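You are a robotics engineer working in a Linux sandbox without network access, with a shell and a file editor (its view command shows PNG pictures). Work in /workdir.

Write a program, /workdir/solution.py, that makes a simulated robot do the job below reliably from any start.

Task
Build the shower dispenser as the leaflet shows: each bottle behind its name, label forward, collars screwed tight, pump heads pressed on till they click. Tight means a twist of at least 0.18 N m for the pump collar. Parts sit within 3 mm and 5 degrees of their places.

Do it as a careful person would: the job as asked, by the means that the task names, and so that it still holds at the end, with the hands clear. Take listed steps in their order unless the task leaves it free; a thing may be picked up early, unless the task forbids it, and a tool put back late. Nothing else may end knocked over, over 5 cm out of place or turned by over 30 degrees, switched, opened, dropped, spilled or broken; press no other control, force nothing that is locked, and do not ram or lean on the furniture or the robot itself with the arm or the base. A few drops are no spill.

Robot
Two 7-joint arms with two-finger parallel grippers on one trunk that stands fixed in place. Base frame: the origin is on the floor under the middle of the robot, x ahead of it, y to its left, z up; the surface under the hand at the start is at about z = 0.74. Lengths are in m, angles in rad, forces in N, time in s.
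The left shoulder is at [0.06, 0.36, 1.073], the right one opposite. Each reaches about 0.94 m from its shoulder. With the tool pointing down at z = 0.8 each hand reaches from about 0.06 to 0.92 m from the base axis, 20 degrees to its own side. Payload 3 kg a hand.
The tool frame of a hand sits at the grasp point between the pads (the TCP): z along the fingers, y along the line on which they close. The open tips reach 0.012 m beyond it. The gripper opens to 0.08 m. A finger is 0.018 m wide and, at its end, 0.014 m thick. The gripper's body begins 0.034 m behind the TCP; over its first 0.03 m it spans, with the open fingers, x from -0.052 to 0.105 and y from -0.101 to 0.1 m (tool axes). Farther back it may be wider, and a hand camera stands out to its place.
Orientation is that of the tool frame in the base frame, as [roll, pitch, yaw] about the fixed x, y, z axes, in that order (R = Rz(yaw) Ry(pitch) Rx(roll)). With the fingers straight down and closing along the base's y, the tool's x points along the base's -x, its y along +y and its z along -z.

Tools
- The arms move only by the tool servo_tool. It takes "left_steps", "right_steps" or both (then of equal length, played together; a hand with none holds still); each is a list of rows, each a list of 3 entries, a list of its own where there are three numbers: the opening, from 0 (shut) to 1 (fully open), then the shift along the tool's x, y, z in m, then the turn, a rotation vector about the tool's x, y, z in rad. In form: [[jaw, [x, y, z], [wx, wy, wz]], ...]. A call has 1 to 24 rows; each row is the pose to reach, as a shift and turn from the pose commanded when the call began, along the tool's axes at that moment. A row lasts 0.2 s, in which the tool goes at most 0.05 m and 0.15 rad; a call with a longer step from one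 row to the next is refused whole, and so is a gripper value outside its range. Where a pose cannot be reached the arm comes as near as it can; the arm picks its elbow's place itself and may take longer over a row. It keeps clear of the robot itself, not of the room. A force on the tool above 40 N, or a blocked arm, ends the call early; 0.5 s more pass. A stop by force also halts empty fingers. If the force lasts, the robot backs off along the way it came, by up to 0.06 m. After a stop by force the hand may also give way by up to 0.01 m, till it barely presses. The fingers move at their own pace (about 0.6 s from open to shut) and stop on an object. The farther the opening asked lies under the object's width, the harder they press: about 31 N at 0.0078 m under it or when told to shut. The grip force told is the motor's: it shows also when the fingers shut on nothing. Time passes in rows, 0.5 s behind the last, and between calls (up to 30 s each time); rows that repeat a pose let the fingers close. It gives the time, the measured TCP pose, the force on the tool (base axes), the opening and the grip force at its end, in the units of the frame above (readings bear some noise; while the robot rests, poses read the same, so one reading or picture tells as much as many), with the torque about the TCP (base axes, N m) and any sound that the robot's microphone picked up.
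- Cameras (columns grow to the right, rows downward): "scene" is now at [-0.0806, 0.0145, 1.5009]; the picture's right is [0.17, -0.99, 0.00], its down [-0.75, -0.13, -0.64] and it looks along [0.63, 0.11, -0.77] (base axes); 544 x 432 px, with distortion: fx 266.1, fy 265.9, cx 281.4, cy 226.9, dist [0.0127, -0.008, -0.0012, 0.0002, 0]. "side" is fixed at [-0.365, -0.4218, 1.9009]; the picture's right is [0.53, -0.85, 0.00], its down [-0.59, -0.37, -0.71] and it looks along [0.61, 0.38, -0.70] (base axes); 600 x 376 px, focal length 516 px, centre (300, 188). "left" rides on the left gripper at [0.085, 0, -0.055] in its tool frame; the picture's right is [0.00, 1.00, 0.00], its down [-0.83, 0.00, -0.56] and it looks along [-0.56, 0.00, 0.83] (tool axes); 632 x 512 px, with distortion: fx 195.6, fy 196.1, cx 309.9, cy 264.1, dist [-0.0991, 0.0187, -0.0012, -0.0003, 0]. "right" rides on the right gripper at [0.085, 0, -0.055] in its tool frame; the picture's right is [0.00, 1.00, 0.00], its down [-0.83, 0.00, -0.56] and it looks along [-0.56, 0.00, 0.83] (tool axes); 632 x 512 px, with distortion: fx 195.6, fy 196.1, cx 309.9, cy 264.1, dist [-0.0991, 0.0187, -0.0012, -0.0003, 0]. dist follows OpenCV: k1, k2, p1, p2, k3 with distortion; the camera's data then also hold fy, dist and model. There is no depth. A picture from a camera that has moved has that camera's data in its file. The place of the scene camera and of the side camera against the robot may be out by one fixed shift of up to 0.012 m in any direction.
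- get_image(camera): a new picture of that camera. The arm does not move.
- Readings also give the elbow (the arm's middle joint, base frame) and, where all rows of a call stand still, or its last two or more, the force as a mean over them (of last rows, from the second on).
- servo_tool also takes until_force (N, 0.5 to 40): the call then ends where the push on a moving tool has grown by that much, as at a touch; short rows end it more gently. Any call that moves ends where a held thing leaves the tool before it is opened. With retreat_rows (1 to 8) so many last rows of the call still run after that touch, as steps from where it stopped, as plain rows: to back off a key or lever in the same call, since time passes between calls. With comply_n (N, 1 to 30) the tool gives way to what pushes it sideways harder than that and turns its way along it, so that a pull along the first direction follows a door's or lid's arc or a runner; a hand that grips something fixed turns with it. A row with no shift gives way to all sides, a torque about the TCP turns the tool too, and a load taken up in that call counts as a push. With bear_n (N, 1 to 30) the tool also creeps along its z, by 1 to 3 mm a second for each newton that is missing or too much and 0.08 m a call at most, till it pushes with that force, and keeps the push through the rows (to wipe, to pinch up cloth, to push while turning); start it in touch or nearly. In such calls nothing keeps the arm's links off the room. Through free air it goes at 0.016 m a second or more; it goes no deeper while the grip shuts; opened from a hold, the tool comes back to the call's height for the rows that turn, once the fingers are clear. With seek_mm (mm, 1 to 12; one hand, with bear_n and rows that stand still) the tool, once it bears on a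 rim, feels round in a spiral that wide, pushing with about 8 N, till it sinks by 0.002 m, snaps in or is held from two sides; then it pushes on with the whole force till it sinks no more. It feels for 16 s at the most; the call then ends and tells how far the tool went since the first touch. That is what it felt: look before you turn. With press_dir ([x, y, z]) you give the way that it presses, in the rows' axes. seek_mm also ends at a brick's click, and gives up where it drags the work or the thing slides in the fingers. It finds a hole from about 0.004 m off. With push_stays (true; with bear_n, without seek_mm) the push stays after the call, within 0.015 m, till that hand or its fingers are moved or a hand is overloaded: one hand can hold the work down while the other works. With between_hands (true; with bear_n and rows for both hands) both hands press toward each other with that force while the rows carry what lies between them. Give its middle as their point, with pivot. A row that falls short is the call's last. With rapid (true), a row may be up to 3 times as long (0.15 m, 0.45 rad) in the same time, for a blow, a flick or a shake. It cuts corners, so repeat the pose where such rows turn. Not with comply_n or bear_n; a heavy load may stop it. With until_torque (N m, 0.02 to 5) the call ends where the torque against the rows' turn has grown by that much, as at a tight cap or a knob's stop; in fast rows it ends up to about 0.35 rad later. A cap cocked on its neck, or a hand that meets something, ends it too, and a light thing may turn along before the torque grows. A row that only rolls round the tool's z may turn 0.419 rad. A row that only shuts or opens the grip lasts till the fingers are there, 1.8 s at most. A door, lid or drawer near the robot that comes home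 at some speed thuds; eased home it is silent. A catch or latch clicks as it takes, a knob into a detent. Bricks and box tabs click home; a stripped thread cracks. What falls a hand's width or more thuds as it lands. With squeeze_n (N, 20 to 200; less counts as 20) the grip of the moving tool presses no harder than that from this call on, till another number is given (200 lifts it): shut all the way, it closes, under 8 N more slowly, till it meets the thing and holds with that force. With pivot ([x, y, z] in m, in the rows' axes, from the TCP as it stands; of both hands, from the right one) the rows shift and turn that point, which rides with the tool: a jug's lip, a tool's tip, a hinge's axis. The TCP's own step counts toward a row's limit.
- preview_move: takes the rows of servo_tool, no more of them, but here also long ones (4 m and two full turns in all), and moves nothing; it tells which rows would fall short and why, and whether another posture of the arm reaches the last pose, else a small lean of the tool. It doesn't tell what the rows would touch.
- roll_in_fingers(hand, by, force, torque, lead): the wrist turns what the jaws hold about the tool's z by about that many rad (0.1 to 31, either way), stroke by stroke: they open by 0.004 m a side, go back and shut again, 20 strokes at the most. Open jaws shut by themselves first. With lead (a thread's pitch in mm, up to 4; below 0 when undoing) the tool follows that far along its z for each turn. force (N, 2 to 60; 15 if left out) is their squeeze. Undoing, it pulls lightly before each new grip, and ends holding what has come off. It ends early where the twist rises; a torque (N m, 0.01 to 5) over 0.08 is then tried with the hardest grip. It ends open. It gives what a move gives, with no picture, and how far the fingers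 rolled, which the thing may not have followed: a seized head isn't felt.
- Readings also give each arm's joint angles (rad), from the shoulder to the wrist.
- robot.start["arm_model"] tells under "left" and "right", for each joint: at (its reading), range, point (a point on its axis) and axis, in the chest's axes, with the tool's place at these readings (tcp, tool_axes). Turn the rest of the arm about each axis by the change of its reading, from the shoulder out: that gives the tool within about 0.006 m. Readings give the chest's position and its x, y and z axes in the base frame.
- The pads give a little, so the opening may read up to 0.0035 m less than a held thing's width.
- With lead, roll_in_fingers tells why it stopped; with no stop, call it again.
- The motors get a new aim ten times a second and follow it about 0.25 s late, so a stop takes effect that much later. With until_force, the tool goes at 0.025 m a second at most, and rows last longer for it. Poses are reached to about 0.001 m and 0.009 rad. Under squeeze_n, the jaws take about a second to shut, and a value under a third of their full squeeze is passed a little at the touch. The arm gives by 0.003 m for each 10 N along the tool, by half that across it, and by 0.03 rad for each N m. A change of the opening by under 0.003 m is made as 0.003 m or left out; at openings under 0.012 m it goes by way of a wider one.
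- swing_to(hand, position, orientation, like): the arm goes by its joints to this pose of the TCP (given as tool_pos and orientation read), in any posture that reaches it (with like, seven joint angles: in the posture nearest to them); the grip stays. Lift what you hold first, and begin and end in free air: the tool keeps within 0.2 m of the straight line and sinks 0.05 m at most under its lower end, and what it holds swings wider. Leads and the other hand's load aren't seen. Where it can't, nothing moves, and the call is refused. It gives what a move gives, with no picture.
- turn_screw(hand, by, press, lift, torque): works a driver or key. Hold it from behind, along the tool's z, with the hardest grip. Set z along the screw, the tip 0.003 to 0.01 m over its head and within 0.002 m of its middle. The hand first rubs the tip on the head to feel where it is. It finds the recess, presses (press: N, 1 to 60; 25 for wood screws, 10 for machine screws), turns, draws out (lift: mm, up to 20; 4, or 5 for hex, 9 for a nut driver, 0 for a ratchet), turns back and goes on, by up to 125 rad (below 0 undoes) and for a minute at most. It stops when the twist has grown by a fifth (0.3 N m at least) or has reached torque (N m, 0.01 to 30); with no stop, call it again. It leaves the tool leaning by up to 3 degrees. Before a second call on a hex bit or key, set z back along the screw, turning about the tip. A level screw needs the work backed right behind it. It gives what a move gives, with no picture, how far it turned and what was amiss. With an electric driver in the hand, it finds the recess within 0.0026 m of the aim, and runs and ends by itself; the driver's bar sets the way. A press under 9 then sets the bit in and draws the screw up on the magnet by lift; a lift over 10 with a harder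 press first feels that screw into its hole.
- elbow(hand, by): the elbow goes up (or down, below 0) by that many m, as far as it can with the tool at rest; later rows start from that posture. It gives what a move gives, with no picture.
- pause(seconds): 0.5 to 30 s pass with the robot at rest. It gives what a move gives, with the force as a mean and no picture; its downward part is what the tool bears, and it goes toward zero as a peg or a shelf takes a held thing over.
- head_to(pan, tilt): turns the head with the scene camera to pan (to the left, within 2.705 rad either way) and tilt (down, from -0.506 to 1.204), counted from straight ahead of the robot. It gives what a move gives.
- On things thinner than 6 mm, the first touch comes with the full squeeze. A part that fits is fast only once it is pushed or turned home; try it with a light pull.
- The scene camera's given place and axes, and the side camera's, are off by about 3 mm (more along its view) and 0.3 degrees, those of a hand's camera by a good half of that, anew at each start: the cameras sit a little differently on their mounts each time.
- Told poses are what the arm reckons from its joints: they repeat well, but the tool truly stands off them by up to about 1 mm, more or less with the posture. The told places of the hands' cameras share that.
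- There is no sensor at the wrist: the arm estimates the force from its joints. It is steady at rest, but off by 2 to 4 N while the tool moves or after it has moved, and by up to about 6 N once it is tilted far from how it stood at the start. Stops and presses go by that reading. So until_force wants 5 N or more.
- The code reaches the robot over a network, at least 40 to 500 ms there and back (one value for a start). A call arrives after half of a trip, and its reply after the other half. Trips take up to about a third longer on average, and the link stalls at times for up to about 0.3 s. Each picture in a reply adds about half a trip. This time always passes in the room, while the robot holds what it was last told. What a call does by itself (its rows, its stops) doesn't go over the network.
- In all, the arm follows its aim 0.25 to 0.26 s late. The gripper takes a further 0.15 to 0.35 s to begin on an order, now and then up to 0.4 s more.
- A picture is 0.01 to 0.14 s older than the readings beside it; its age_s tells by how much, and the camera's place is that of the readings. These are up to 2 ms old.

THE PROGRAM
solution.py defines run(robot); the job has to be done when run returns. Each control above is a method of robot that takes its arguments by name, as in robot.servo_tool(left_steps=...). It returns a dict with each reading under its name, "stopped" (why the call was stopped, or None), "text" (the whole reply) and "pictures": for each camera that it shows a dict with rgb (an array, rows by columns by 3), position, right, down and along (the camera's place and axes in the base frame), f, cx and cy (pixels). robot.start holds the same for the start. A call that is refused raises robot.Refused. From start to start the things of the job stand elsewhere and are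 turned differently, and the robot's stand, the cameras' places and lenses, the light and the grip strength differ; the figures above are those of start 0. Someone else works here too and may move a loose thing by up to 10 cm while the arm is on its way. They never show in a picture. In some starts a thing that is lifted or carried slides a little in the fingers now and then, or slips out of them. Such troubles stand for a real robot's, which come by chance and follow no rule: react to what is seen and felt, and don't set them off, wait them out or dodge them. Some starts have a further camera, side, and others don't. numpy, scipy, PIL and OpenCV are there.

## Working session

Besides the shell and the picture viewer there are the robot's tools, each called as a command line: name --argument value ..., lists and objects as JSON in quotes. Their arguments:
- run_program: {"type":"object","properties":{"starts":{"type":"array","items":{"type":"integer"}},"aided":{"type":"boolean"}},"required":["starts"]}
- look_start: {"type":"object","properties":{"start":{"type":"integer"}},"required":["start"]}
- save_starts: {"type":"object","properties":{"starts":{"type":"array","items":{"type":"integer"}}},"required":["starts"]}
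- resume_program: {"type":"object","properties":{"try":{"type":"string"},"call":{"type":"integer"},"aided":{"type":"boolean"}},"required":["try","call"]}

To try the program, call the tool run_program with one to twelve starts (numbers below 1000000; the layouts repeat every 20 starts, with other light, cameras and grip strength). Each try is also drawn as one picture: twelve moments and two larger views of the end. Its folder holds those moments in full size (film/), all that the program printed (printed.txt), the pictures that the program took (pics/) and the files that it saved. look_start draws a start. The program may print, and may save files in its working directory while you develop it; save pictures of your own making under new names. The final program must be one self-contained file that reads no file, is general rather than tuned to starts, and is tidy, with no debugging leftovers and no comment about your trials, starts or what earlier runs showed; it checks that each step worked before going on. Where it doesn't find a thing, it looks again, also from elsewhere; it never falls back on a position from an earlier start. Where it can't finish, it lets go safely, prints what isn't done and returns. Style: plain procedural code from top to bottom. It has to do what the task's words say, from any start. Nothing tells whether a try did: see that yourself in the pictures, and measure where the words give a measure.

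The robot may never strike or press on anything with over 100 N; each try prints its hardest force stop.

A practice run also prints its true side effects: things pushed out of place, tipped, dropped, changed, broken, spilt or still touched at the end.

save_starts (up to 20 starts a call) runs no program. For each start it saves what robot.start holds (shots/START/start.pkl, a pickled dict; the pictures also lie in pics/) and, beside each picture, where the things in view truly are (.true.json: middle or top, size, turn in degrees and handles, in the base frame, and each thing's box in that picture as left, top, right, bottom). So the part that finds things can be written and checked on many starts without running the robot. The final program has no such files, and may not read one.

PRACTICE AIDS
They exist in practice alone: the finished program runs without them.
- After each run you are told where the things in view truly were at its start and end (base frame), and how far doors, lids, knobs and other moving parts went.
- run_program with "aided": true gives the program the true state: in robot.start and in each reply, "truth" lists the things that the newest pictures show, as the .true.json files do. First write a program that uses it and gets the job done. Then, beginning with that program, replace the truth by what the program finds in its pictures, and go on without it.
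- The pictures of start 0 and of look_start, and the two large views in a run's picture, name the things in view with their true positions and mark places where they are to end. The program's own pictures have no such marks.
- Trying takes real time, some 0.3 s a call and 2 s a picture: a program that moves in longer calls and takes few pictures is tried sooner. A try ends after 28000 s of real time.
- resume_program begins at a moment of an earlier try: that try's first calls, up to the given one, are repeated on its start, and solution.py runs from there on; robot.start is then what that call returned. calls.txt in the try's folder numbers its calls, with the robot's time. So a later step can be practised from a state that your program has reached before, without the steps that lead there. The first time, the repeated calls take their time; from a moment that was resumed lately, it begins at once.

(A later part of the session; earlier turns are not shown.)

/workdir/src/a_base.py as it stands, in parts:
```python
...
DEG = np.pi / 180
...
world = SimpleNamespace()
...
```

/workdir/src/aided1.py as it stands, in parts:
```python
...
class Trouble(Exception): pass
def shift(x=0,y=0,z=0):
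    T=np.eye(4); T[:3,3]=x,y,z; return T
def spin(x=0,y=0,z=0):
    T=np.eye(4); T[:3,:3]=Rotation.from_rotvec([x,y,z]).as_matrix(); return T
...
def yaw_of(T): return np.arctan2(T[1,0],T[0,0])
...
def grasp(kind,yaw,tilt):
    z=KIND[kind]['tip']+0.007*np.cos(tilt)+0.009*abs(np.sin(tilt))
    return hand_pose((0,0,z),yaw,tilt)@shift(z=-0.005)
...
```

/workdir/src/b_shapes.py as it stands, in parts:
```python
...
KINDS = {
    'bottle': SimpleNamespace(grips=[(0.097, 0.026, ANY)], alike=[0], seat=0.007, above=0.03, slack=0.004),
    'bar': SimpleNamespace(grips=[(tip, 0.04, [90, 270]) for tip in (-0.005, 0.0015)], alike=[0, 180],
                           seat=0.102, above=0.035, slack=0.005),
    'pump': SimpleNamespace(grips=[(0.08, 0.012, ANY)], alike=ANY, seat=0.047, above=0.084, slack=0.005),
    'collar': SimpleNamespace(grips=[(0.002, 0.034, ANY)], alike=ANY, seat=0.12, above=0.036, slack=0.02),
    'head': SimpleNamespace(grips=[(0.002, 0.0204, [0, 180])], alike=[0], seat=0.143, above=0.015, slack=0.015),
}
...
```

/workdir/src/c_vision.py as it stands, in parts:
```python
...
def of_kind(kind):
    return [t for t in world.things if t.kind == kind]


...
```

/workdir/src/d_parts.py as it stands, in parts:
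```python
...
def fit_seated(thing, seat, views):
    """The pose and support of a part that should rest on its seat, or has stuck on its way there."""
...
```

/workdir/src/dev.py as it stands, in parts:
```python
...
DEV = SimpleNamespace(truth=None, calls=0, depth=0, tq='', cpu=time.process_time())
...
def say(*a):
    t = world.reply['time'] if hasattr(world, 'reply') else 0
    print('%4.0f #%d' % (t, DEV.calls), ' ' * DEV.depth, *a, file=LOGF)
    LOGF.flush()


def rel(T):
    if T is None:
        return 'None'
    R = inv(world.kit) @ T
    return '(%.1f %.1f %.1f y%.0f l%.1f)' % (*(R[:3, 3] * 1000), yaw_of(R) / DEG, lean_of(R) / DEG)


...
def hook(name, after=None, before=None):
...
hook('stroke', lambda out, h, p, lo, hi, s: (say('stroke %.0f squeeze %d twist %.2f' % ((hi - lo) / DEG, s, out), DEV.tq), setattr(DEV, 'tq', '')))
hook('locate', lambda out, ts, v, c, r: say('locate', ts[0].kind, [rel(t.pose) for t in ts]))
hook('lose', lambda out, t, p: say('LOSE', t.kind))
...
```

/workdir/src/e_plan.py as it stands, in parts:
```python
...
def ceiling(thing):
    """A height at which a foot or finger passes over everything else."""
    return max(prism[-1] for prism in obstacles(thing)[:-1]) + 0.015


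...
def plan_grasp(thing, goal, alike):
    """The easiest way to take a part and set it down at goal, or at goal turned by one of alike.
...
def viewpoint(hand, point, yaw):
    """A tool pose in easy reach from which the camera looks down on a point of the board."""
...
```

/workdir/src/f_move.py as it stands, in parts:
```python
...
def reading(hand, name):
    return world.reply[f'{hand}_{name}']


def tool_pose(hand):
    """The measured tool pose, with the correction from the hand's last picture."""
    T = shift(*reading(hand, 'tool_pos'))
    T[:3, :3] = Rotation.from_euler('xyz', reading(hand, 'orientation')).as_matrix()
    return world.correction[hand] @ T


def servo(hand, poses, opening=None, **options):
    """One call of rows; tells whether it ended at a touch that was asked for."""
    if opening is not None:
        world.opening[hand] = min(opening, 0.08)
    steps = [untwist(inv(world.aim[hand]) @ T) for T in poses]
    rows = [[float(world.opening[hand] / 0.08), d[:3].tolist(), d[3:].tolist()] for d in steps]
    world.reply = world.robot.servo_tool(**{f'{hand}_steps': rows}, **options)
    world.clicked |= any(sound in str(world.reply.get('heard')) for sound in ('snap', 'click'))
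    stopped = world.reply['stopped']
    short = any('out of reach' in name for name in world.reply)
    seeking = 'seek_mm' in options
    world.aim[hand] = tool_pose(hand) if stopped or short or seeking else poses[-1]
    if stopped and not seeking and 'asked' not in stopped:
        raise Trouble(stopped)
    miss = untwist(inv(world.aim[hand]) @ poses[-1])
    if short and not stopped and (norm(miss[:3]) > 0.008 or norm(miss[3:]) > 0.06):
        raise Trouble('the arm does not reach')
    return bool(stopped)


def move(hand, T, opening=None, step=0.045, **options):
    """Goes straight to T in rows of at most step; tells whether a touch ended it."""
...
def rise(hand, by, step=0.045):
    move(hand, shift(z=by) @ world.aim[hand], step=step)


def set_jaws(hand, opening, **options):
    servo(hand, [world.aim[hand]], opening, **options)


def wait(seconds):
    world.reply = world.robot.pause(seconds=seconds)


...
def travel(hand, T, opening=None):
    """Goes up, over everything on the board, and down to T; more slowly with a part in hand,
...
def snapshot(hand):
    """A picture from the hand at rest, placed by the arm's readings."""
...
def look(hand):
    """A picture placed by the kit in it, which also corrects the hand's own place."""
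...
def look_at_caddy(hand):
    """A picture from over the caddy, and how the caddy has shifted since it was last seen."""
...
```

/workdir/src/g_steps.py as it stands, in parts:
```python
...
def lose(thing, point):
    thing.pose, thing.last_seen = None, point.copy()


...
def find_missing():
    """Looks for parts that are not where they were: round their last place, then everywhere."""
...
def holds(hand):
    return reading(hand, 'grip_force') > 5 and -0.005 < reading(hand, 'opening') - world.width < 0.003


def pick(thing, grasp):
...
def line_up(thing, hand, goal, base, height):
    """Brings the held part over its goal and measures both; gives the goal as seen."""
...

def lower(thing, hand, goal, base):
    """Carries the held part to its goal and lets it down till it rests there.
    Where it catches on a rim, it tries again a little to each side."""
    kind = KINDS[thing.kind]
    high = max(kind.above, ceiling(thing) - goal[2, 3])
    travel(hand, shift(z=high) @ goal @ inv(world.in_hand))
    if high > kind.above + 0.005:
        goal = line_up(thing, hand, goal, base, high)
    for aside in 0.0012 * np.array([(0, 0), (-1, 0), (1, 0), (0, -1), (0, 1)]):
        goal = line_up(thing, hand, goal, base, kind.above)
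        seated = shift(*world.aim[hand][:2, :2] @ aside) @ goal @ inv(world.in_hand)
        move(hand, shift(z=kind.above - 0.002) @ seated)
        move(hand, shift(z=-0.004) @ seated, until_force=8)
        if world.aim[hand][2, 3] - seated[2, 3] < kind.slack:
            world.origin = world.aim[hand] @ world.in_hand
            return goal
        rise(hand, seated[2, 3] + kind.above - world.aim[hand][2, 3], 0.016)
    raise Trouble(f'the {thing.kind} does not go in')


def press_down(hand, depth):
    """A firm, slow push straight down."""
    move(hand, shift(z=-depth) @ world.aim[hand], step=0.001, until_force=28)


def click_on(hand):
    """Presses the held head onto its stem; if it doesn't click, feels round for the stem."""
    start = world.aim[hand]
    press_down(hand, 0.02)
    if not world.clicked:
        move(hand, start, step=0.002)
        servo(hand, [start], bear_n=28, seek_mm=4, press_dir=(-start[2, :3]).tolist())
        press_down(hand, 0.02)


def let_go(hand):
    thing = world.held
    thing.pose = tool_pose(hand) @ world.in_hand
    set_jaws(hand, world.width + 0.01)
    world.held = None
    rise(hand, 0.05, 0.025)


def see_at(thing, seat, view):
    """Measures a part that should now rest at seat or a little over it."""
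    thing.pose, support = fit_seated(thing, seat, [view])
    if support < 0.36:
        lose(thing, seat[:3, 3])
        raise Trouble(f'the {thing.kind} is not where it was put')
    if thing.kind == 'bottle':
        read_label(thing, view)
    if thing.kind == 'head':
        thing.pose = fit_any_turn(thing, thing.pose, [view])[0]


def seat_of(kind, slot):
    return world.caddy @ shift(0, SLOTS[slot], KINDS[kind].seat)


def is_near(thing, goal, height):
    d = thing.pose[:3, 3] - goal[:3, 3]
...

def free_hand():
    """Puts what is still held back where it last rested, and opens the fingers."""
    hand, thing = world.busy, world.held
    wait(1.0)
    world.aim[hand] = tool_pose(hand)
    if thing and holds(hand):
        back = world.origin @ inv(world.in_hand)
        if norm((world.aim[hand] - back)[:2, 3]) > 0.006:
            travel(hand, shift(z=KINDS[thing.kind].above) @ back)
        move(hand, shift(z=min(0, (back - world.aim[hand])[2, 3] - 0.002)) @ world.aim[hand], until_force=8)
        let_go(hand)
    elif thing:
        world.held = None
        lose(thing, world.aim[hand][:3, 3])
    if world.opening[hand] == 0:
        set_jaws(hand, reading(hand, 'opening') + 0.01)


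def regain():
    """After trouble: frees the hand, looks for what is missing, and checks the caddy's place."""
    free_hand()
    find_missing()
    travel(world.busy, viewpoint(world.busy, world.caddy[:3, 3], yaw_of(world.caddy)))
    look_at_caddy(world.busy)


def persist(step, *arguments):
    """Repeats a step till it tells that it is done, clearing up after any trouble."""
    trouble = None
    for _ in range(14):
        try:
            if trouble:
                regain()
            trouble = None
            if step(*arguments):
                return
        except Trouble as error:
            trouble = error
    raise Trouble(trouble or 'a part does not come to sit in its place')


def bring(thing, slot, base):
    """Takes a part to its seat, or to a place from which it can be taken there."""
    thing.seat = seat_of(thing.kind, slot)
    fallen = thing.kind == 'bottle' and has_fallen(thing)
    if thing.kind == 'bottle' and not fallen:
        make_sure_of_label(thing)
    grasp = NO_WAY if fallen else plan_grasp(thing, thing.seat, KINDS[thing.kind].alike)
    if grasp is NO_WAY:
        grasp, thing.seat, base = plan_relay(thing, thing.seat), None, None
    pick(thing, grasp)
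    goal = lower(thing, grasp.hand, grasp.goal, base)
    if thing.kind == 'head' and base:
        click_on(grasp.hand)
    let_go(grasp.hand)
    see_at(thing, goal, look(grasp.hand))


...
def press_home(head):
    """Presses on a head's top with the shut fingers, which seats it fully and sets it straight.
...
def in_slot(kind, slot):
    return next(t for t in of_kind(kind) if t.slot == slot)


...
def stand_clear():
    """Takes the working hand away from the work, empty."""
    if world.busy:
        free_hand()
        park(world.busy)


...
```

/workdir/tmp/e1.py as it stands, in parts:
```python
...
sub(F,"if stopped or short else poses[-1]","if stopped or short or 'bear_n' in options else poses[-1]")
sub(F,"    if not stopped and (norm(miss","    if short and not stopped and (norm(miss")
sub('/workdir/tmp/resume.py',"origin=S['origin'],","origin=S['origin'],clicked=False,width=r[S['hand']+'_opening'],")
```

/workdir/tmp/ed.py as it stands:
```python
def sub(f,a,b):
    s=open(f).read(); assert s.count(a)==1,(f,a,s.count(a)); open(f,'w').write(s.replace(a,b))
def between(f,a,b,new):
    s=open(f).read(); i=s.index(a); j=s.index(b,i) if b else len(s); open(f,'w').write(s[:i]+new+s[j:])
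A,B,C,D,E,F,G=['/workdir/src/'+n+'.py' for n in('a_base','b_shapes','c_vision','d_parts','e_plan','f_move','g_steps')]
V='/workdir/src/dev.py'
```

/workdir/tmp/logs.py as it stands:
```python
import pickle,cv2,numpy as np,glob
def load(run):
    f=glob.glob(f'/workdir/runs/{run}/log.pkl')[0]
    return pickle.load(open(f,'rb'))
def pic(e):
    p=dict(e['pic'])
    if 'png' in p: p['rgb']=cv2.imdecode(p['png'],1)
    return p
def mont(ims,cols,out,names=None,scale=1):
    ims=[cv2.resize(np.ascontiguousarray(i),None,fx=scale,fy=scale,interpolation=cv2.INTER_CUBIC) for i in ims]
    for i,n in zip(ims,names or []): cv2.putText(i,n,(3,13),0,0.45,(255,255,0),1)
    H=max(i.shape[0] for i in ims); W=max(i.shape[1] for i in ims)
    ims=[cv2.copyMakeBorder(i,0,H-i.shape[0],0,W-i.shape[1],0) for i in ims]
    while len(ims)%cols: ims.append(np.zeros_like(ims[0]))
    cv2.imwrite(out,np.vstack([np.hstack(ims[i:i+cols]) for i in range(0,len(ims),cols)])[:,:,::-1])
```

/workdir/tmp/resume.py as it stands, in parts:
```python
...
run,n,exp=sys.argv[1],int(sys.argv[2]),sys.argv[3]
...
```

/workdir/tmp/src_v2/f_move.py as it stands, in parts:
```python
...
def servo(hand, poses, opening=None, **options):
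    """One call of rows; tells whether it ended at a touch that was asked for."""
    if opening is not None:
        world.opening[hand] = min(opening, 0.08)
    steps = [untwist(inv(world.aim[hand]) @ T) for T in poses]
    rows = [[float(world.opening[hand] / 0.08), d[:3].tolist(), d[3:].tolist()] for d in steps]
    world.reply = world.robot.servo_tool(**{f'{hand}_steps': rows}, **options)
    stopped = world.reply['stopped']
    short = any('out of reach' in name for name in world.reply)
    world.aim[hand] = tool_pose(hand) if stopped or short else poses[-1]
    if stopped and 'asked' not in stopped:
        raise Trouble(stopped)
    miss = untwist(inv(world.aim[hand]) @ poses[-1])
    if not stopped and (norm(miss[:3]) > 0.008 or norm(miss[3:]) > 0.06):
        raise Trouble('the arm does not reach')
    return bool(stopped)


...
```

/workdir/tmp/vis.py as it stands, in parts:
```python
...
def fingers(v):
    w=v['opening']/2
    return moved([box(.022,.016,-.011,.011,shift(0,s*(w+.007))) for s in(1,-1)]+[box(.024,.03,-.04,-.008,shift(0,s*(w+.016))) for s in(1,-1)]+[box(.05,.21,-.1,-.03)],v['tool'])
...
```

```bash
cd /workdir/tmp && grep -v 'caddy (\|held change\|seat (' ../runs/025_start94/log.txt | cut -c1-170
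```

```text
 783 #450  lowered dz 7.9 [-1.2, 0.3, 0.4]
 788 #451  pressed [-1.1, -0.9, 1.4] (1.7 2.2 162.0 y-179 l179.6)
 789 #453  HEARD snap
 789 #453  STOP stopped in row 1 (right hand): it sank and bears again, or is held from two sides; the commanded pose is now the measured one
 789 #453  NOTE the right tool went since the first touch [0.0027, -0.0028, -0.0075]
 804 #454  pressed [-0.3, 0.2, 0.4] (4.1 -0.1 155.0 y-179 l178.7)
 804 #454  click_on True {'stopped': "stopped in row 18 (right hand): the force on the tool changed by as much as was asked; the commanded pose now lies on the row's line
 804 #454  clicked True
 809 #458  seen (-0.2 -0.2 144.6 y5 l0.1) 0.57 err [-0.9 -0.3  2.5] y5 true tilt 6
 809 #458  == install head 1 (-0.2 -0.2 144.6 y5 l0.1)
 809 #458  pick left cost 1.1 tilt 0 yaw 0 open 36 (-0.2 -0.2 144.6 y-0 l0.1)
 818 #463  hover (-0.1 -0.2 144.6 y5 l0.1) err [-0.9 -0.2  2.5] y5 true tilt 6
 825 #467  picked open 20.2 31.3
 837 #473  pressed [-0.5, 2.5, 1.8] (2.3 -1.4 173.3 y110 l179.6)
 841 #477  seen (0.7 -0.3 144.0 y-5 l0.1) 0.72 err [-0.   0.3  0.8] y-1 true tilt 0
 841 #477  NOT YET head (0.7 -0.3 144.0 y-5 l0.1) err [-0.   0.3  0.8] y-1 true tilt 0 cpu 2
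 841 #477  == install head 1 (0.7 -0.3 144.0 y-5 l0.1)
 841 #477  pick left cost 1.7 tilt 0 yaw 0 open 36 (0.7 -0.3 144.0 y-0 l0.1)
 847 #481  hover (0.1 -0.8 144.0 y-8 l0.1) err [-0.6 -0.2  0.8] y-4 true tilt 0
 853 #485  picked open 20.2 31.0
 865 #491  pressed [-0.9, 0.9, 3.3] (1.8 -0.3 173.3 y110 l179.6)
 869 #495  seen (0.8 0.0 143.8 y-0 l0.1) 0.73 err [0.1 1.  0.6] y0 true tilt 0
 869 #495  INSTALLED head (0.8 0.0 143.8 y-0 l0.1) err [0.1 1.  0.6] y0 true tilt 0 cpu 2
 869 #495  == install head 0 (-104.4 -231.2 -0.1 y-167 l0.3)
 869 #495  pick right cost 2.6 tilt 0 yaw 180 open 36 (0.0 -67.9 143.0 y-0 l0.0)
 879 #501  hover (-104.2 -231.1 -0.1 y-167 l0.0) err [-1.  -0.3 -0.2] y0 true tilt 0
 885 #505  picked open 20.2 31.2
 904 #518  lowered dz 7.9 [-1.0, 0.2, -0.6]
 909 #519  pressed [-0.4, 0.4, 2.4] (-2.5 -68.0 160.1 y-2 l178.3)
 910 #521  STOP stopped in row 1 (right hand): it sank and bears again, or is held from two sides; the commanded pose is now the measured one
 910 #521  NOTE the right tool went since the first touch [-0.0106, -0.0045, -0.0191]
 927 #522  pressed [-2.1, 0.6, 2.4] (-14.3 -71.9 140.8 y-1 l177.9)
 927 #522  click_on False {'stopped': "stopped in row 17 (right hand): the force on the tool changed by as much as was asked; the commanded pose now lies on the row's lin
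 932 #526  LOSE head
 932 #526  TROUBLE the head is not where it was put
 946 #534  locate head ['None']
 982 #554  locate bottle ['(-0.8 68.3 6.9 y-2 l0.5)', '(0.9 -66.8 6.8 y-3 l0.4)', '(-0.1 -0.4 7.2 y0 l0.2)']
 982 #554  locate bar ['(0.8 -0.5 102.0 y0 l0.3)']
 982 #554  locate pump ['(0.2 -1.1 47.0 y0 l0.2)', '(0.3 68.1 47.1 y0 l0.1)', '(0.2 -68.5 47.3 y5 l0.3)']
 982 #554  locate collar ['(0.2 -68.2 114.0 y-0 l0.0)', '(0.3 -0.2 114.2 y0 l0.0)', '(0.5 67.4 114.5 y0 l0.0)']
 982 #554  locate head ['(0.1 68.9 143.5 y0 l0.0)', '(0.9 -0.1 143.8 y-0 l0.1)', 'None']
1033 #576  locate bottle ['(-0.8 68.3 6.9 y-2 l0.5)', '(0.9 -66.8 6.8 y-3 l0.4)', '(-0.1 -0.4 7.2 y0 l0.2)']
1033 #576  locate bar ['(0.8 -0.5 102.0 y0 l0.3)']
1033 #576  locate pump ['(0.2 -1.1 47.0 y0 l0.2)', '(0.3 68.1 47.1 y0 l0.1)', '(0.2 -68.5 47.3 y5 l0.3)']
1033 #576  locate collar ['(0.2 -68.2 114.0 y-0 l0.0)', '(0.3 -0.2 114.2 y0 l0.0)', '(0.5 67.4 114.5 y0 l0.0)']
1033 #576  locate head ['(0.1 68.9 143.5 y0 l0.0)', '(0.9 -0.1 143.8 y-0 l0.1)', 'None']
1033 #576  TROUBLE a head is not to be found
1062 #583  locate head ['None']
1094 #603  locate bottle ['(-0.8 68.3 6.9 y-2 l0.5)', '(0.9 -66.8 6.8 y-3 l0.4)', '(-0.1 -0.4 7.2 y0 l0.2)']
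1094 #603  locate bar ['(0.8 -0.5 102.0 y0 l0.3)']
1094 #603  locate pump ['(0.2 -1.1 47.0 y0 l0.2)', '(0.3 68.1 47.1 y0 l0.1)', '(0.2 -68.5 47.3 y5 l0.3)']
1094 #603  locate collar ['(0.2 -68.2 114.0 y-0 l0.0)', '(0.3 -0.2 114.2 y0 l0.0)', '(0.5 67.4 114.5 y0 l0.0)']
1094 #603  locate head ['(0.1 68.9 143.5 y0 l0.0)', '(0.9 -0.1 143.8 y-0 l0.1)', 'None']
1144 #625  locate bottle ['(-0.8 68.3 6.9 y-2 l0.5)', '(0.9 -66.8 6.8 y-3 l0.4)', '(-0.1 -0.4 7.2 y0 l0.2)']
1144 #625  locate bar ['(0.8 -0.5 102.0 y0 l0.3)']
1144 #625  locate pump ['(0.2 -1.1 47.0 y0 l0.2)', '(0.3 68.1 47.1 y0 l0.1)', '(0.2 -68.5 47.3 y5 l0.3)']
1144 #625  locate collar ['(0.2 -68.2 114.0 y-0 l0.0)', '(0.3 -0.2 114.2 y0 l0.0)', '(0.5 67.4 114.5 y0 l0.0)']
1144 #625  locate head ['(0.1 68.9 143.5 y0 l0.0)', '(0.9 -0.1 143.8 y-0 l0.1)', 'None']
1144 #625  TROUBLE a head is not to be found
1173 #632  locate head ['None']
1204 #652  locate bottle ['(-0.8 68.3 6.9 y-2 l0.5)', '(0.9 -66.8 6.8 y-3 l0.4)', '(-0.1 -0.4 7.2 y0 l0.2)']
1204 #652  locate bar ['(0.8 -0.5 102.0 y0 l0.3)']
1204 #652  locate pump ['(0.2 -1.1 47.0 y0 l0.2)', '(0.3 68.1 47.1 y0 l0.1)', '(0.2 -68.5 47.3 y5 l0.3)']
1204 #652  locate collar ['(0.2 -68.2 114.0 y-0 l0.0)', '(0.3 -0.2 114.2 y0 l0.0)', '(0.5 67.4 114.5 y0 l0.0)']
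1204 #652  locate head ['(0.1 68.9 143.5 y0 l0.0)', '(0.9 -0.1 143.8 y-0 l0.1)', 'None']
1257 #675  locate bottle ['(-0.8 68.3 6.9 y-2 l0.5)', '(0.9 -66.8 6.8 y-3 l0.4)', '(-0.1 -0.4 7.2 y0 l0.2)']
1257 #675  locate bar ['(0.8 -0.5 102.0 y0 l0.3)']
1257 #675  locate pump ['(0.2 -1.1 47.0 y0 l0.2)', '(0.3 68.1 47.1 y0 l0.1)', '(0.2 -68.5 47.3 y5 l0.3)']
1257 #675  locate collar ['(0.2 -68.2 114.0 y-0 l0.0)', '(0.3 -0.2 114.2 y0 l0.0)', '(0.5 67.4 114.5 y0 l0.0)']
1257 #675  locate head ['(0.1 68.9 143.5 y0 l0.0)', '(0.9 -0.1 143.8 y-0 l0.1)', 'None']
1257 #675  TROUBLE a head is not to be found
1286 #682  locate head ['None']
1319 #702  locate bottle ['(-0.8 68.3 6.9 y-2 l0.5)', '(0.9 -66.8 6.8 y-3 l0.4)', '(-0.1 -0.4 7.2 y0 l0.2)']
1319 #702  locate bar ['(0.8 -0.5 102.0 y0 l0.3)']
1319 #702  locate pump ['(0.2 -1.1 47.0 y0 l0.2)', '(0.3 68.1 47.1 y0 l0.1)', '(0.2 -68.5 47.3 y5 l0.3)']
1319 #702  locate collar ['(0.2 -68.2 114.0 y-0 l0.0)', '(0.3 -0.2 114.2 y0 l0.0)', '(0.5 67.4 114.5 y0 l0.0)']
1319 #702  locate head ['(0.1 68.9 143.5 y0 l0.0)', '(0.9 -0.1 143.8 y-0 l0.1)', 'None']
1365 #724  locate bottle ['(-0.8 68.3 6.9 y-2 l0.5)', '(0.9 -66.8 6.8 y-3 l0.4)', '(-0.1 -0.4 7.2 y0 l0.2)']
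1365 #724  locate bar ['(0.8 -0.5 102.0 y0 l0.3)']
1365 #724  locate pump ['(0.2 -1.1 47.0 y0 l0.2)', '(0.3 68.1 47.1 y0 l0.1)', '(0.2 -68.5 47.3 y5 l0.3)']
1365 #724  locate collar ['(0.2 -68.2 114.0 y-0 l0.0)', '(0.3 -0.2 114.2 y0 l0.0)', '(0.5 67.4 114.5 y0 l0.0)']
1365 #724  locate head ['(0.1 68.9 143.5 y0 l0.0)', '(0.9 -0.1 143.8 y-0 l0.1)', 'None']
1365 #724  TROUBLE a head is not to be found
1391 #731  locate head ['None']
1425 #751  locate bottle ['(-0.8 68.3 6.9 y-2 l0.5)', '(0.9 -66.8 6.8 y-3 l0.4)', '(-0.1 -0.4 7.2 y0 l0.2)']
1425 #751  locate bar ['(0.8 -0.5 102.0 y0 l0.3)']
1425 #751  locate pump ['(0.2 -1.1 47.0 y0 l0.2)', '(0.3 68.1 47.1 y0 l0.1)', '(0.2 -68.5 47.3 y5 l0.3)']
1425 #751  locate collar ['(0.2 -68.2 114.0 y-0 l0.0)', '(0.3 -0.2 114.2 y0 l0.0)', '(0.5 67.4 114.5 y0 l0.0)']
1425 #751  locate head ['(0.1 68.9 143.5 y0 l0.0)', '(0.9 -0.1 143.8 y-0 l0.1)', 'None']
1474 #774  locate bottle ['(-0.8 68.3 6.9 y-2 l0.5)', '(0.9 -66.8 6.8 y-3 l0.4)', '(-0.1 -0.4 7.2 y0 l0.2)']
1474 #774  locate bar ['(0.8 -0.5 102.0 y0 l0.3)']
1474 #774  locate pump ['(0.2 -1.1 47.0 y0 l0.2)', '(0.3 68.1 47.1 y0 l0.1)', '(0.2 -68.5 47.3 y5 l0.3)']
1474 #774  locate collar ['(0.2 -68.2 114.0 y-0 l0.0)', '(0.3 -0.2 114.2 y0 l0.0)', '(0.5 67.4 114.5 y0 l0.0)']
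1474 #774  locate head ['(0.1 68.9 143.5 y0 l0.0)', '(0.9 -0.1 143.8 y-0 l0.1)', 'None']
1474 #774  TROUBLE a head is not to be found
1499 #781  locate head ['None']
1531 #801  locate bottle ['(-0.8 68.3 6.9 y-2 l0.5)', '(0.9 -66.8 6.8 y-3 l0.4)', '(-0.1 -0.4 7.2 y0 l0.2)']
1531 #801  locate bar ['(0.8 -0.5 102.0 y0 l0.3)']
1531 #801  locate pump ['(0.2 -1.1 47.0 y0 l0.2)', '(0.3 68.1 47.1 y0 l0.1)', '(0.2 -68.5 47.3 y5 l0.3)']
1531 #801  locate collar ['(0.2 -68.2 114.0 y-0 l0.0)', '(0.3 -0.2 114.2 y0 l0.0)', '(0.5 67.4 114.5 y0 l0.0)']
1531 #801  locate head ['(0.1 68.9 143.5 y0 l0.0)', '(0.9 -0.1 143.8 y-0 l0.1)', 'None']
1580 #822  locate bottle ['(-0.8 68.3 6.9 y-2 l0.5)', '(0.9 -66.8 6.8 y-3 l0.4)', '(-0.1 -0.4 7.2 y0 l0.2)']
1580 #822  locate bar ['(0.8 -0.5 102.0 y0 l0.3)']
1580 #822  locate pump ['(0.2 -1.1 47.0 y0 l0.2)', '(0.3 68.1 47.1 y0 l0.1)', '(0.2 -68.5 47.3 y5 l0.3)']
1580 #822  locate collar ['(0.2 -68.2 114.0 y-0 l0.0)', '(0.3 -0.2 114.2 y0 l0.0)', '(0.5 67.4 114.5 y0 l0.0)']
1580 #822  locate head ['(0.1 68.9 143.5 y0 l0.0)', '(0.9 -0.1 143.8 y-0 l0.1)', 'None']
1580 #822  TROUBLE a head is not to be found
1608 #829  locate head ['None']
1640 #849  locate bottle ['(-0.8 68.3 6.9 y-2 l0.5)', '(0.9 -66.8 6.8 y-3 l0.4)', '(-0.1 -0.4 7.2 y0 l0.2)']
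1640 #849  locate bar ['(0.8 -0.5 102.0 y0 l0.3)']
1640 #849  locate pump ['(0.2 -1.1 47.0 y0 l0.2)', '(0.3 68.1 47.1 y0 l0.1)', '(0.2 -68.5 47.3 y5 l0.3)']
1640 #849  locate collar ['(0.2 -68.2 114.0 y-0 l0.0)', '(0.3 -0.2 114.2 y0 l0.0)', '(0.5 67.4 114.5 y0 l0.0)']
1640 #849  locate head ['(0.1 68.9 143.5 y0 l0.0)', '(0.9 -0.1 143.8 y-0 l0.1)', 'None']
1686 #872  locate bottle ['(-0.8 68.3 6.9 y-2 l0.5)', '(0.9 -66.8 6.8 y-3 l0.4)', '(-0.1 -0.4 7.2 y0 l0.2)']
1686 #872  locate bar ['(0.8 -0.5 102.0 y0 l0.3)']
1686 #872  locate pump ['(0.2 -1.1 47.0 y0 l0.2)', '(0.3 68.1 47.1 y0 l0.1)', '(0.2 -68.5 47.3 y5 l0.3)']
1686 #872  locate collar ['(0.2 -68.2 114.0 y-0 l0.0)', '(0.3 -0.2 114.2 y0 l0.0)', '(0.5 67.4 114.5 y0 l0.0)']
1686 #872  locate head ['(0.1 68.9 143.5 y0 l0.0)', '(0.9 -0.1 143.8 y-0 l0.1)', 'None']
1686 #872  TROUBLE a head is not to be found
1713 #880  locate head ['None']
1744 #900  locate bottle ['(-0.8 68.3 6.9 y-2 l0.5)', '(0.9 -66.8 6.8 y-3 l0.4)', '(-0.1 -0.4 7.2 y0 l0.2)']
1744 #900  locate bar ['(0.8 -0.5 102.0 y0 l0.3)']
1744 #900  locate pump ['(0.2 -1.1 47.0 y0 l0.2)', '(0.3 68.1 47.1 y0 l0.1)', '(0.2 -68.5 47.3 y5 l0.3)']
1744 #900  locate collar ['(0.2 -68.2 114.0 y-0 l0.0)', '(0.3 -0.2 114.2 y0 l0.0)', '(0.5 67.4 114.5 y0 l0.0)']
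1744 #900  locate head ['(0.1 68.9 143.5 y0 l0.0)', '(0.9 -0.1 143.8 y-0 l0.1)', 'None']
1795 #922  locate bottle ['(-0.8 68.3 6.9 y-2 l0.5)', '(0.9 -66.8 6.8 y-3 l0.4)', '(-0.1 -0.4 7.2 y0 l0.2)']
1795 #922  locate bar ['(0.8 -0.5 102.0 y0 l0.3)']
1795 #922  locate pump ['(0.2 -1.1 47.0 y0 l0.2)', '(0.3 68.1 47.1 y0 l0.1)', '(0.2 -68.5 47.3 y5 l0.3)']
1795 #922  locate collar ['(0.2 -68.2 114.0 y-0 l0.0)', '(0.3 -0.2 114.2 y0 l0.0)', '(0.5 67.4 114.5 y0 l0.0)']
1795 #922  locate head ['(0.1 68.9 143.5 y0 l0.0)', '(0.9 -0.1 143.8 y-0 l0.1)', 'None']
1795 #922  TROUBLE a head is not to be found
1822 #929  locate head ['None']
1856 #949  locate bottle ['(-0.8 68.3 6.9 y-2 l0.5)', '(0.9 -66.8 6.8 y-3 l0.4)', '(-0.1 -0.4 7.2 y0 l0.2)']
1856 #949  locate bar ['(0.8 -0.5 102.0 y0 l0.3)']
1856 #949  locate pump ['(0.2 -1.1 47.0 y0 l0.2)', '(0.3 68.1 47.1 y0 l0.1)', '(0.2 -68.5 47.3 y5 l0.3)']
1856 #949  locate collar ['(0.2 -68.2 114.0 y-0 l0.0)', '(0.3 -0.2 114.2 y0 l0.0)', '(0.5 67.4 114.5 y0 l0.0)']
1856 #949  locate head ['(0.1 68.9 143.5 y0 l0.0)', '(0.9 -0.1 143.8 y-0 l0.1)', 'None']
1907 #972  locate bottle ['(-0.8 68.3 6.9 y-2 l0.5)', '(0.9 -66.8 6.8 y-3 l0.4)', '(-0.1 -0.4 7.2 y0 l0.2)']
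1907 #972  locate bar ['(0.8 -0.5 102.0 y0 l0.3)']
1907 #972  locate pump ['(0.2 -1.1 47.0 y0 l0.2)', '(0.3 68.1 47.1 y0 l0.1)', '(0.2 -68.5 47.3 y5 l0.3)']
1907 #972  locate collar ['(0.2 -68.2 114.0 y-0 l0.0)', '(0.3 -0.2 114.2 y0 l0.0)', '(0.5 67.4 114.5 y0 l0.0)']
1907 #972  locate head ['(0.1 68.9 143.5 y0 l0.0)', '(0.9 -0.1 143.8 y-0 l0.1)', 'None']
1907 #972  TROUBLE a head is not to be found
1933 #979  locate head ['None']
1965 #999  locate bottle ['(-0.8 68.3 6.9 y-2 l0.5)', '(0.9 -66.8 6.8 y-3 l0.4)', '(-0.1 -0.4 7.2 y0 l0.2)']
1965 #999  locate bar ['(0.8 -0.5 102.0 y0 l0.3)']
1965 #999  locate pump ['(0.2 -1.1 47.0 y0 l0.2)', '(0.3 68.1 47.1 y0 l0.1)', '(0.2 -68.5 47.3 y5 l0.3)']
1965 #999  locate collar ['(0.2 -68.2 114.0 y-0 l0.0)', '(0.3 -0.2 114.2 y0 l0.0)', '(0.5 67.4 114.5 y0 l0.0)']
1965 #999  locate head ['(0.1 68.9 143.5 y0 l0.0)', '(0.9 -0.1 143.8 y-0 l0.1)', 'None']
2014 #1021  locate bottle ['(-0.8 68.3 6.9 y-2 l0.5)', '(0.9 -66.8 6.8 y-3 l0.4)', '(-0.1 -0.4 7.2 y0 l0.2)']
2014 #1021  locate bar ['(0.8 -0.5 102.0 y0 l0.3)']
2014 #1021  locate pump ['(0.2 -1.1 47.0 y0 l0.2)', '(0.3 68.1 47.1 y0 l0.1)', '(0.2 -68.5 47.3 y5 l0.3)']
2014 #1021  locate collar ['(0.2 -68.2 114.0 y-0 l0.0)', '(0.3 -0.2 114.2 y0 l0.0)', '(0.5 67.4 114.5 y0 l0.0)']
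2014 #1021  locate head ['(0.1 68.9 143.5 y0 l0.0)', '(0.9 -0.1 143.8 y-0 l0.1)', 'None']
2014 #1021  TROUBLE a head is not to be found
2040 #1028  locate head ['None']
2072 #1048  locate bottle ['(-0.8 68.3 6.9 y-2 l0.5)', '(0.9 -66.8 6.8 y-3 l0.4)', '(-0.1 -0.4 7.2 y0 l0.2)']
2072 #1048  locate bar ['(0.8 -0.5 102.0 y0 l0.3)']
2072 #1048  locate pump ['(0.2 -1.1 47.0 y0 l0.2)', '(0.3 68.1 47.1 y0 l0.1)', '(0.2 -68.5 47.3 y5 l0.3)']
2072 #1048  locate collar ['(0.2 -68.2 114.0 y-0 l0.0)', '(0.3 -0.2 114.2 y0 l0.0)', '(0.5 67.4 114.5 y0 l0.0)']
2072 #1048  locate head ['(0.1 68.9 143.5 y0 l0.0)', '(0.9 -0.1 143.8 y-0 l0.1)', 'None']
2120 #1069  locate bottle ['(-0.8 68.3 6.9 y-2 l0.5)', '(0.9 -66.8 6.8 y-3 l0.4)', '(-0.1 -0.4 7.2 y0 l0.2)']
2120 #1069  locate bar ['(0.8 -0.5 102.0 y0 l0.3)']
2120 #1069  locate pump ['(0.2 -1.1 47.0 y0 l0.2)', '(0.3 68.1 47.1 y0 l0.1)', '(0.2 -68.5 47.3 y5 l0.3)']
2120 #1069  locate collar ['(0.2 -68.2 114.0 y-0 l0.0)', '(0.3 -0.2 114.2 y0 l0.0)', '(0.5 67.4 114.5 y0 l0.0)']
2120 #1069  locate head ['(0.1 68.9 143.5 y0 l0.0)', '(0.9 -0.1 143.8 y-0 l0.1)', 'None']
2120 #1069  TROUBLE a head is not to be found
2147 #1076  locate head ['None']
2179 #1096  locate bottle ['(-0.8 68.3 6.9 y-2 l0.5)', '(0.9 -66.8 6.8 y-3 l0.4)', '(-0.1 -0.4 7.2 y0 l0.2)']
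2179 #1096  locate bar ['(0.8 -0.5 102.0 y0 l0.3)']
2179 #1096  locate pump ['(0.2 -1.1 47.0 y0 l0.2)', '(0.3 68.1 47.1 y0 l0.1)', '(0.2 -68.5 47.3 y5 l0.3)']
2179 #1096  locate collar ['(0.2 -68.2 114.0 y-0 l0.0)', '(0.3 -0.2 114.2 y0 l0.0)', '(0.5 67.4 114.5 y0 l0.0)']
2179 #1096  locate head ['(0.1 68.9 143.5 y0 l0.0)', '(0.9 -0.1 143.8 y-0 l0.1)', 'None']
2228 #1117  locate bottle ['(-0.8 68.3 6.9 y-2 l0.5)', '(0.9 -66.8 6.8 y-3 l0.4)', '(-0.1 -0.4 7.2 y0 l0.2)']
2228 #1117  locate bar ['(0.8 -0.5 102.0 y0 l0.3)']
2228 #1117  locate pump ['(0.2 -1.1 47.0 y0 l0.2)', '(0.3 68.1 47.1 y0 l0.1)', '(0.2 -68.5 47.3 y5 l0.3)']
2228 #1117  locate collar ['(0.2 -68.2 114.0 y-0 l0.0)', '(0.3 -0.2 114.2 y0 l0.0)', '(0.5 67.4 114.5 y0 l0.0)']
2228 #1117  locate head ['(0.1 68.9 143.5 y0 l0.0)', '(0.9 -0.1 143.8 y-0 l0.1)', 'None']
2228 #1117  TROUBLE a head is not to be found
2256 #1125  locate head ['None']
2288 #1145  locate bottle ['(-0.8 68.3 6.9 y-2 l0.5)', '(0.9 -66.8 6.8 y-3 l0.4)', '(-0.1 -0.4 7.2 y0 l0.2)']
2288 #1145  locate bar ['(0.8 -0.5 102.0 y0 l0.3)']
2288 #1145  locate pump ['(0.2 -1.1 47.0 y0 l0.2)', '(0.3 68.1 47.1 y0 l0.1)', '(0.2 -68.5 47.3 y5 l0.3)']
2288 #1145  locate collar ['(0.2 -68.2 114.0 y-0 l0.0)', '(0.3 -0.2 114.2 y0 l0.0)', '(0.5 67.4 114.5 y0 l0.0)']
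2288 #1145  locate head ['(0.1 68.9 143.5 y0 l0.0)', '(0.9 -0.1 143.8 y-0 l0.1)', 'None']
2333 #1166  locate bottle ['(-0.8 68.3 6.9 y-2 l0.5)', '(0.9 -66.8 6.8 y-3 l0.4)', '(-0.1 -0.4 7.2 y0 l0.2)']
2333 #1166  locate bar ['(0.8 -0.5 102.0 y0 l0.3)']
2333 #1166  locate pump ['(0.2 -1.1 47.0 y0 l0.2)', '(0.3 68.1 47.1 y0 l0.1)', '(0.2 -68.5 47.3 y5 l0.3)']
2333 #1166  locate collar ['(0.2 -68.2 114.0 y-0 l0.0)', '(0.3 -0.2 114.2 y0 l0.0)', '(0.5 67.4 114.5 y0 l0.0)']
2333 #1166  locate head ['(0.1 68.9 143.5 y0 l0.0)', '(0.9 -0.1 143.8 y-0 l0.1)', 'None']
2333 #1166  TROUBLE a head is not to be found
2333 #1166  TROUBLE a head is not to be found
Traceback (most recent call last):
  File "solution.py", line 1691, in run
    _run(Spy(robot))
    ~~~~^^^^^^^^^^^^
  File "solution.py", line 1712, in _run
    experiment(robot)
    ~~~~~~~~~~^^^^^^^
  File "solution.py", line 1726, in experiment
    _exp(robot)
    ~~~~^^^^^^^
  File "solution.py", line 1721, in experiment
    persist(install_any,'head',slot,'pump')
    ~~~~~~~^^^^^^^^^^^^^^^^^^^^^^^^^^^^^^^^
  File "solution.py", line 1391, in persist
    raise Trouble(trouble or 'a part does not come to sit in its place')
<run_path>.Trouble: a head is not to be found
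2333 #1166  END cpu 439
```

```bash
cd /workdir/tmp && cat > e3.py <<'E'
from ed import *
sub(B,"seat=0.143, above=0.015, slack=0.015)","seat=0.143, above=0.015, slack=0.0065)")
sub(F,"""    seeking = 'seek_mm' in options
    world.aim[hand] = tool_pose(hand) if stopped or short or seeking else poses[-1]
    if stopped and not seeking and 'asked' not in stopped:
""","""    world.aim[hand] = tool_pose(hand) if stopped or short else poses[-1]
    if stopped and 'asked' not in stopped:
""")
sub(F,"    if short and not stopped and (norm(miss","    if not stopped and (norm(miss")
between(G,"def lower(thing","def let_go(hand):",'''def press_down(hand, depth):
    """A firm, slow push straight down."""
    move(hand, shift(z=-depth) @ world.aim[hand], step=0.001, until_force=28)


def is_fast(hand):
    """Tries the held head with a short pull; it is on its stem if the collar under it comes along."""
    start = world.aim[hand]
    collar = min(of_kind('collar'), key=lambda t: norm((t.pose - start)[:2, 3]))
    rise(hand, 0.008, 0.003)
    pose, _ = fit_seated(collar, collar.pose, [snapshot(hand)])
    move(hand, start, step=0.003)
    return pose[2, 3] - collar.pose[2, 3] > 0.003


def clicks_on(hand, went_in):
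    """Presses the held head home, unless it stands on the stem's rim; tells whether it has taken hold."""
    if not (went_in or world.clicked or is_fast(hand)):
        return False
    press_down(hand, 0.02)
    return world.clicked or is_fast(hand)


def lower(thing, hand, goal, base):
    """Carries the held part to its goal and lets it down till it rests there.
    Where it catches on a rim, it tries again a little to each side."""
    kind = KINDS[thing.kind]
    high = max(kind.above, ceiling(thing) - goal[2, 3])
    travel(hand, shift(z=high) @ goal @ inv(world.in_hand))
    if high > kind.above + 0.005:
        goal = line_up(thing, hand, goal, base, high)
    for aside in 0.0012 * np.array([(0, 0), (-1, 0), (1, 0), (0, -1), (0, 1)]):
        goal = line_up(thing, hand, goal, base, kind.above)
        seated = shift(*world.aim[hand][:2, :2] @ aside) @ goal @ inv(world.in_hand)
        move(hand, shift(z=kind.above - 0.002) @ seated)
        move(hand, shift(z=-0.004) @ seated, until_force=8)
        went_in = world.aim[hand][2, 3] - seated[2, 3] < kind.slack
        if thing.kind == 'head' and base:
            went_in = clicks_on(hand, went_in)
        if went_in:
            return goal
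        rise(hand, seated[2, 3] + kind.above - world.aim[hand][2, 3], 0.016)
    raise Trouble(f'the {thing.kind} does not go in')


''')
sub(G,"""    if not (went_in or world.clicked or is_fast(hand)):
        return False
    press_down(hand, 0.02)
    return world.clicked or is_fast(hand)
""","""    if not (went_in or world.fast or is_fast(hand)):
        return False
    press_down(hand, 0.02)
    return world.fast or is_fast(hand)
""".replace('world.fast','world.clicked'))
sub(G,"""    if thing.kind == 'head' and base:
        click_on(grasp.hand)
""","")
between(G,"def free_hand():","def bring(",'''def free_hand():
    """Puts back what is still held, unless it is a head on its stem, and opens the fingers."""
    hand, thing = world.busy, world.held
    wait(1.0)
    world.aim[hand] = tool_pose(hand)
    if thing and holds(hand):
        back = (thing.seat if world.clicked and thing.seat is not None else world.origin) @ inv(world.in_hand)
        if norm((world.aim[hand] - back)[:2, 3]) > 0.01:
            travel(hand, shift(z=KINDS[thing.kind].above) @ back)
        drop = max(0, (world.aim[hand] - back)[2, 3] + 0.002)
        move(hand, shift(z=-drop) @ world.aim[hand], until_force=8)
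        let_go(hand)
    elif thing:
        world.held = None
        lose(thing, world.aim[hand][:3, 3])
    if world.opening[hand] == 0:
        set_jaws(hand, reading(hand, 'opening') + 0.01)


def regain():
    """After trouble: frees the hand, looks for what is missing, and checks the caddy's place."""
    for tries_left in (2, 1, 0):
        try:
            free_hand()
            find_missing()
            travel(world.busy, viewpoint(world.busy, world.caddy[:3, 3], yaw_of(world.caddy)))
            look_at_caddy(world.busy)
            return
        except Trouble:
            if not tries_left:
                raise


def persist(step, *arguments):
    """Repeats a step till it tells that it is done, clearing up after any trouble."""
    reason = 'a part does not come to sit in its place'
    for _ in range(18):
        try:
            if step(*arguments):
                return
        except Trouble as error:
            reason = str(error)
            regain()
    raise Trouble(reason)


''')
sub(V,"hook('locate', lambda out, ts, v, c, r: say('locate', ts[0].kind, [rel(t.pose) for t in ts]))",
"hook('locate', lambda out, ts, v, c, r: DEV.miss and say('locate', ts[0].kind, [rel(t.pose) for t in DEV.miss]), lambda ts, v, c, r: setattr(DEV, 'miss', [t for t in ts if t.pose is None]))\nhook('is_fast', lambda out, h: say('PULL', out, DEV.sup))")
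E
python3 e3.py && cat > exp.py <<'E'
def experiment(robot):
    h=world.busy; t=world.held; base=in_slot('pump',1); t.seat=seat_of('head',1)
    _so=globals()['seat_over']; n=[0]
    def so(b,g,v):
        n[0]+=1
        return shift(-0.003,0.001)@_so(b,g,v) if n[0]<=2 else _so(b,g,v)
    globals()['seat_over']=so
    goal=lower(t,h,seat_of('head',1),base); let_go(h); see_at(t,goal,look(h)); press_home(t)
    persist(install_any,'head',1,'pump')
    KINDS['head'].slack=0.001
    persist(install_any,'head',0,'pump')
    for slot,ang in ((2,12),(0,-6)):
        t=in_slot('head',slot)
        g=plan_grasp(t,t.pose,[0]); pick(t,g); move(g.hand,t.pose@spin(z=ang*DEG)@inv(world.in_hand)); let_go(g.hand)
        t.pose=shift(*t.pose[:3,3]); t.slot=None; say('INJECTED turn',ang)
        persist(install_any,'head',slot,'pump')
    stand_clear()
E
python3 resume.py 023_start94 439 exp.py
```

```text
(no output)
```

resume_program --try "023_start94" --call 439 --aided true

```text
start 94: the program ran to its end; ended at 1015 s after 154 calls; force stops 0; side effects: none; picture: runs/026_start94/film.png
truly, at the start (base frame, m): locking bar middle [0.47, 0.05, 0.764], turned -90.0 degrees; square shampoo bottle middle [0.56, 0.296, 0.81], turned 127.0 degrees; dispenser pump middle [0.67, -0.13, 0.808], turned -90.0 degrees; square conditioner bottle middle [0.67, 0.23, 0.81], turned -90.0 degrees; dispenser pump middle [0.67, -0.19, 0.808], turned -90.0 degrees; square shower gel bottle middle [0.67, 0.34, 0.81], turned -90.0 degrees; dispenser pump middle [0.67, -0.25, 0.808], turned -90.0 degrees; pump collar middle [0.575, -0.141, 0.759], turned 86.0 degrees; pump head middle [0.486, -0.125, 0.761], turned -90.0 degrees; pump collar middle [0.58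, -0.191, 0.759], turned -90.0 degrees; pump head middle [0.515, -0.179, 0.761], turned 103.0 degrees; pump collar middle [0.575, -0.264, 0.759], turned -173.0 degrees; pump head middle [0.486, -0.257, 0.761], turned -90.0 degrees; letter box lock of flat 7 middle [0.612, -0.56, 0.99], turned to 0.0 degrees (shut 0.0, open 90.0); letter flap of flat 7 middle [0.712, -0.546, 1.04], turned to -0.0 degrees (shut 0.0, open 80.0); letter box door of flat 7 middle [0.712, -0.546, 1.007], turned to 0.0 degrees (shut 0.0, open 88.0)
truly, at the end (base frame, m): locking bar middle [0.61, 0.05, 0.858], turned -90.0 degrees; square shampoo bottle middle [0.61, 0.118, 0.817], turned -91.0 degrees; dispenser pump middle [0.61, 0.118, 0.851], turned -91.0 degrees; square conditioner bottle middle [0.61, 0.049, 0.817], turned -90.0 degrees; dispenser pump middle [0.61, 0.049, 0.851], turned -90.0 degrees; square shower gel bottle middle [0.61, -0.018, 0.817], turned -89.0 degrees; dispenser pump middle [0.61, -0.018, 0.851], turned -87.0 degrees; pump collar middle [0.61, -0.018, 0.873], turned 114.0 degrees; pump head middle [0.601, 0.049, 0.904], turned -90.0 degrees; pump collar middle [0.61, 0.049, 0.873], turned -18.0 degrees; pump head middle [0.602, -0.018, 0.904], turned -90.0 degrees; pump collar middle [0.61, 0.118, 0.873], turned -168.0 degrees; pump head middle [0.602, 0.118, 0.904], turned -89.0 degrees; letter flap of flat 8 middle [0.442, -0.546, 1.04], turned to -0.0 degrees (shut 0.0, open 80.0); letter box door of flat 8 middle [0.442, -0.546, 1.007], turned to 0.0 degrees (shut 0.0, open 88.0); letter box door of flat 6 middle [0.442, -0.546, 1.132], turned to 0.0 degrees (shut 0.0, open 88.0)
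truly, parts that move: letter box lock of flat 7 turns from 0 (shut) to 90 (open) degrees: 0 at the start, 0 to 0 on the way, 0 at the end; letter flap of flat 7 turns from 0 (shut) to 80 (open) degrees: -0 at the start, -0 to -0 on the way, -0 at the end; letter box door of flat 7 turns from 0 (shut) to 88 (open) degrees: 0 at the start, 0 to 0 on the way, 0 at the end; letter box door of flat 8 turns from 0 (shut) to 88 (open) degrees: 0 at the start, 0 to 0 on the way, 0 at the end; letter flap of flat 8 turns from 0 (shut) to 80 (open) degrees: -0 at the start, -0 to -0 on the way, -0 at the end; letter box door of flat 6 turns from 0 (shut) to 88 (open) degrees: 0 at the start, 0 to 0 on the way, 0 at the end
```

```bash
cd /workdir/tmp && grep -v 'caddy (\|held change\|seat (\|picked\|== inst\|pick ' ../runs/026_start94/log.txt | cut -c1-130 | head -50
```

```text
 786 #454  PULL False 0.7408326693662262
 792 #461  HEARD snap
 797 #461  pressed [-2.4, -2.6, 18.7] (-0.9 -0.0 141.9 y-179 l179.8)
 797 #461  lowered dz -15.1 [-2.4, -2.6, 18.7]
 802 #465  seen (0.3 -0.1 142.9 y5 l0.0) 0.70 err [ 0.6 -0.2 -0.2] y5 true tilt 0
 810 #468  pressed [-1.0, 0.1, 2.6] (0.7 0.6 173.6 y-110 l179.7)
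 814 #472  seen (0.4 -0.3 143.0 y-0 l0.1) 0.71 err [-0.3 -0.3 -0.2] y0 true tilt 0
 823 #475  pressed [-0.8, -0.1, 1.2] (1.5 -0.2 173.0 y-110 l179.9)
 827 #479  seen (0.3 -0.2 143.1 y1 l0.0) 0.74 err [-0.4 -0.2 -0. ] y1 true tilt 0
 827 #479  INSTALLED head (0.3 -0.2 143.1 y1 l0.0) err [-0.4 -0.2 -0. ] y1 true tilt 0 cpu 2
 832 #483  hover (-104.2 -231.3 -0.1 y-167 l0.0) err [-1.  -0.5 -0.2] y-0 true tilt 0
 860 #502  PULL True 0.601893768445828
 860 #503  HEARD snap
 865 #503  pressed [-2.9, -2.1, 18.5] (0.6 -67.6 142.3 y-2 l178.3)
 865 #503  lowered dz -14.9 [-2.9, -2.1, 18.5]
 870 #507  seen (0.6 -67.3 143.5 y-2 l0.0) 0.67 err [-0.1 -0.1  0.4] y-0 true tilt 0
 880 #510  pressed [-1.4, 0.2, -0.2] (1.3 -67.1 173.4 y-110 l179.6)
 884 #514  seen (0.4 -67.3 143.2 y-1 l0.0) 0.71 err [-0.3  0.   0.1] y1 true tilt 0
 884 #514  INSTALLED head (0.4 -67.3 143.2 y-1 l0.0) err [-0.3  0.   0.1] y1 true tilt 0 cpu 3
 892 #519  hover (0.5 69.4 143.5 y1 l0.0) err [-0.3  0.3  0.4] y1 true tilt 0
 903 #526  INJECTED turn 12
 912 #529  pressed [-1.2, 0.8, 3.2] (1.5 67.9 173.6 y110 l179.5)
 916 #533  seen (0.4 68.4 143.3 y11 l0.0) 0.63 err [-0.1  0.6  0.2] y-0 true tilt 1
 916 #533  NOT YET head (0.4 68.4 143.3 y11 l0.0) err [-0.1  0.6  0.2] y-0 true tilt 1 cpu 4
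 922 #537  hover (0.0 68.4 143.3 y12 l0.0) err [-0.6  0.6  0.2] y-0 true tilt 1
 940 #547  pressed [-2.4, 3.3, 1.7] (1.1 68.3 173.2 y110 l179.9)
 944 #551  seen (0.3 68.5 143.7 y1 l0.1) 0.76 err [0.5 0.4 0.5] y-0 true tilt 0
 944 #551  INSTALLED head (0.3 68.5 143.7 y1 l0.1) err [0.5 0.4 0.5] y-0 true tilt 0 cpu 4
 952 #556  hover (0.7 -67.1 143.2 y2 l0.0) err [-0.   0.2  0.1] y4 true tilt 0
 962 #563  INJECTED turn -6
 970 #566  pressed [-0.3, 0.8, -0.4] (2.4 -66.7 173.6 y-110 l179.5)
 974 #570  seen (0.3 -67.5 143.2 y-7 l0.0) 0.75 err [-0.3 -0.3  0. ] y1 true tilt 0
 974 #570  NOT YET head (0.3 -67.5 143.2 y-7 l0.0) err [-0.3 -0.3  0. ] y1 true tilt 0 cpu 5
 984 #575  hover (0.7 -67.2 143.2 y-3 l0.0) err [ 0.1 -0.   0. ] y5 true tilt 0
1005 #586  pressed [-1.1, -0.7, 3.7] (1.2 -67.7 173.2 y110 l179.7)
1009 #590  seen (0.2 -68.0 143.1 y-0 l0.1) 0.70 err [-0.5 -0.  -0. ] y-0 true tilt 0
1009 #590  INSTALLED head (0.2 -68.0 143.1 y-0 l0.1) err [-0.5 -0.  -0. ] y-0 true tilt 0 cpu 5
1015 #593  END cpu 5
```

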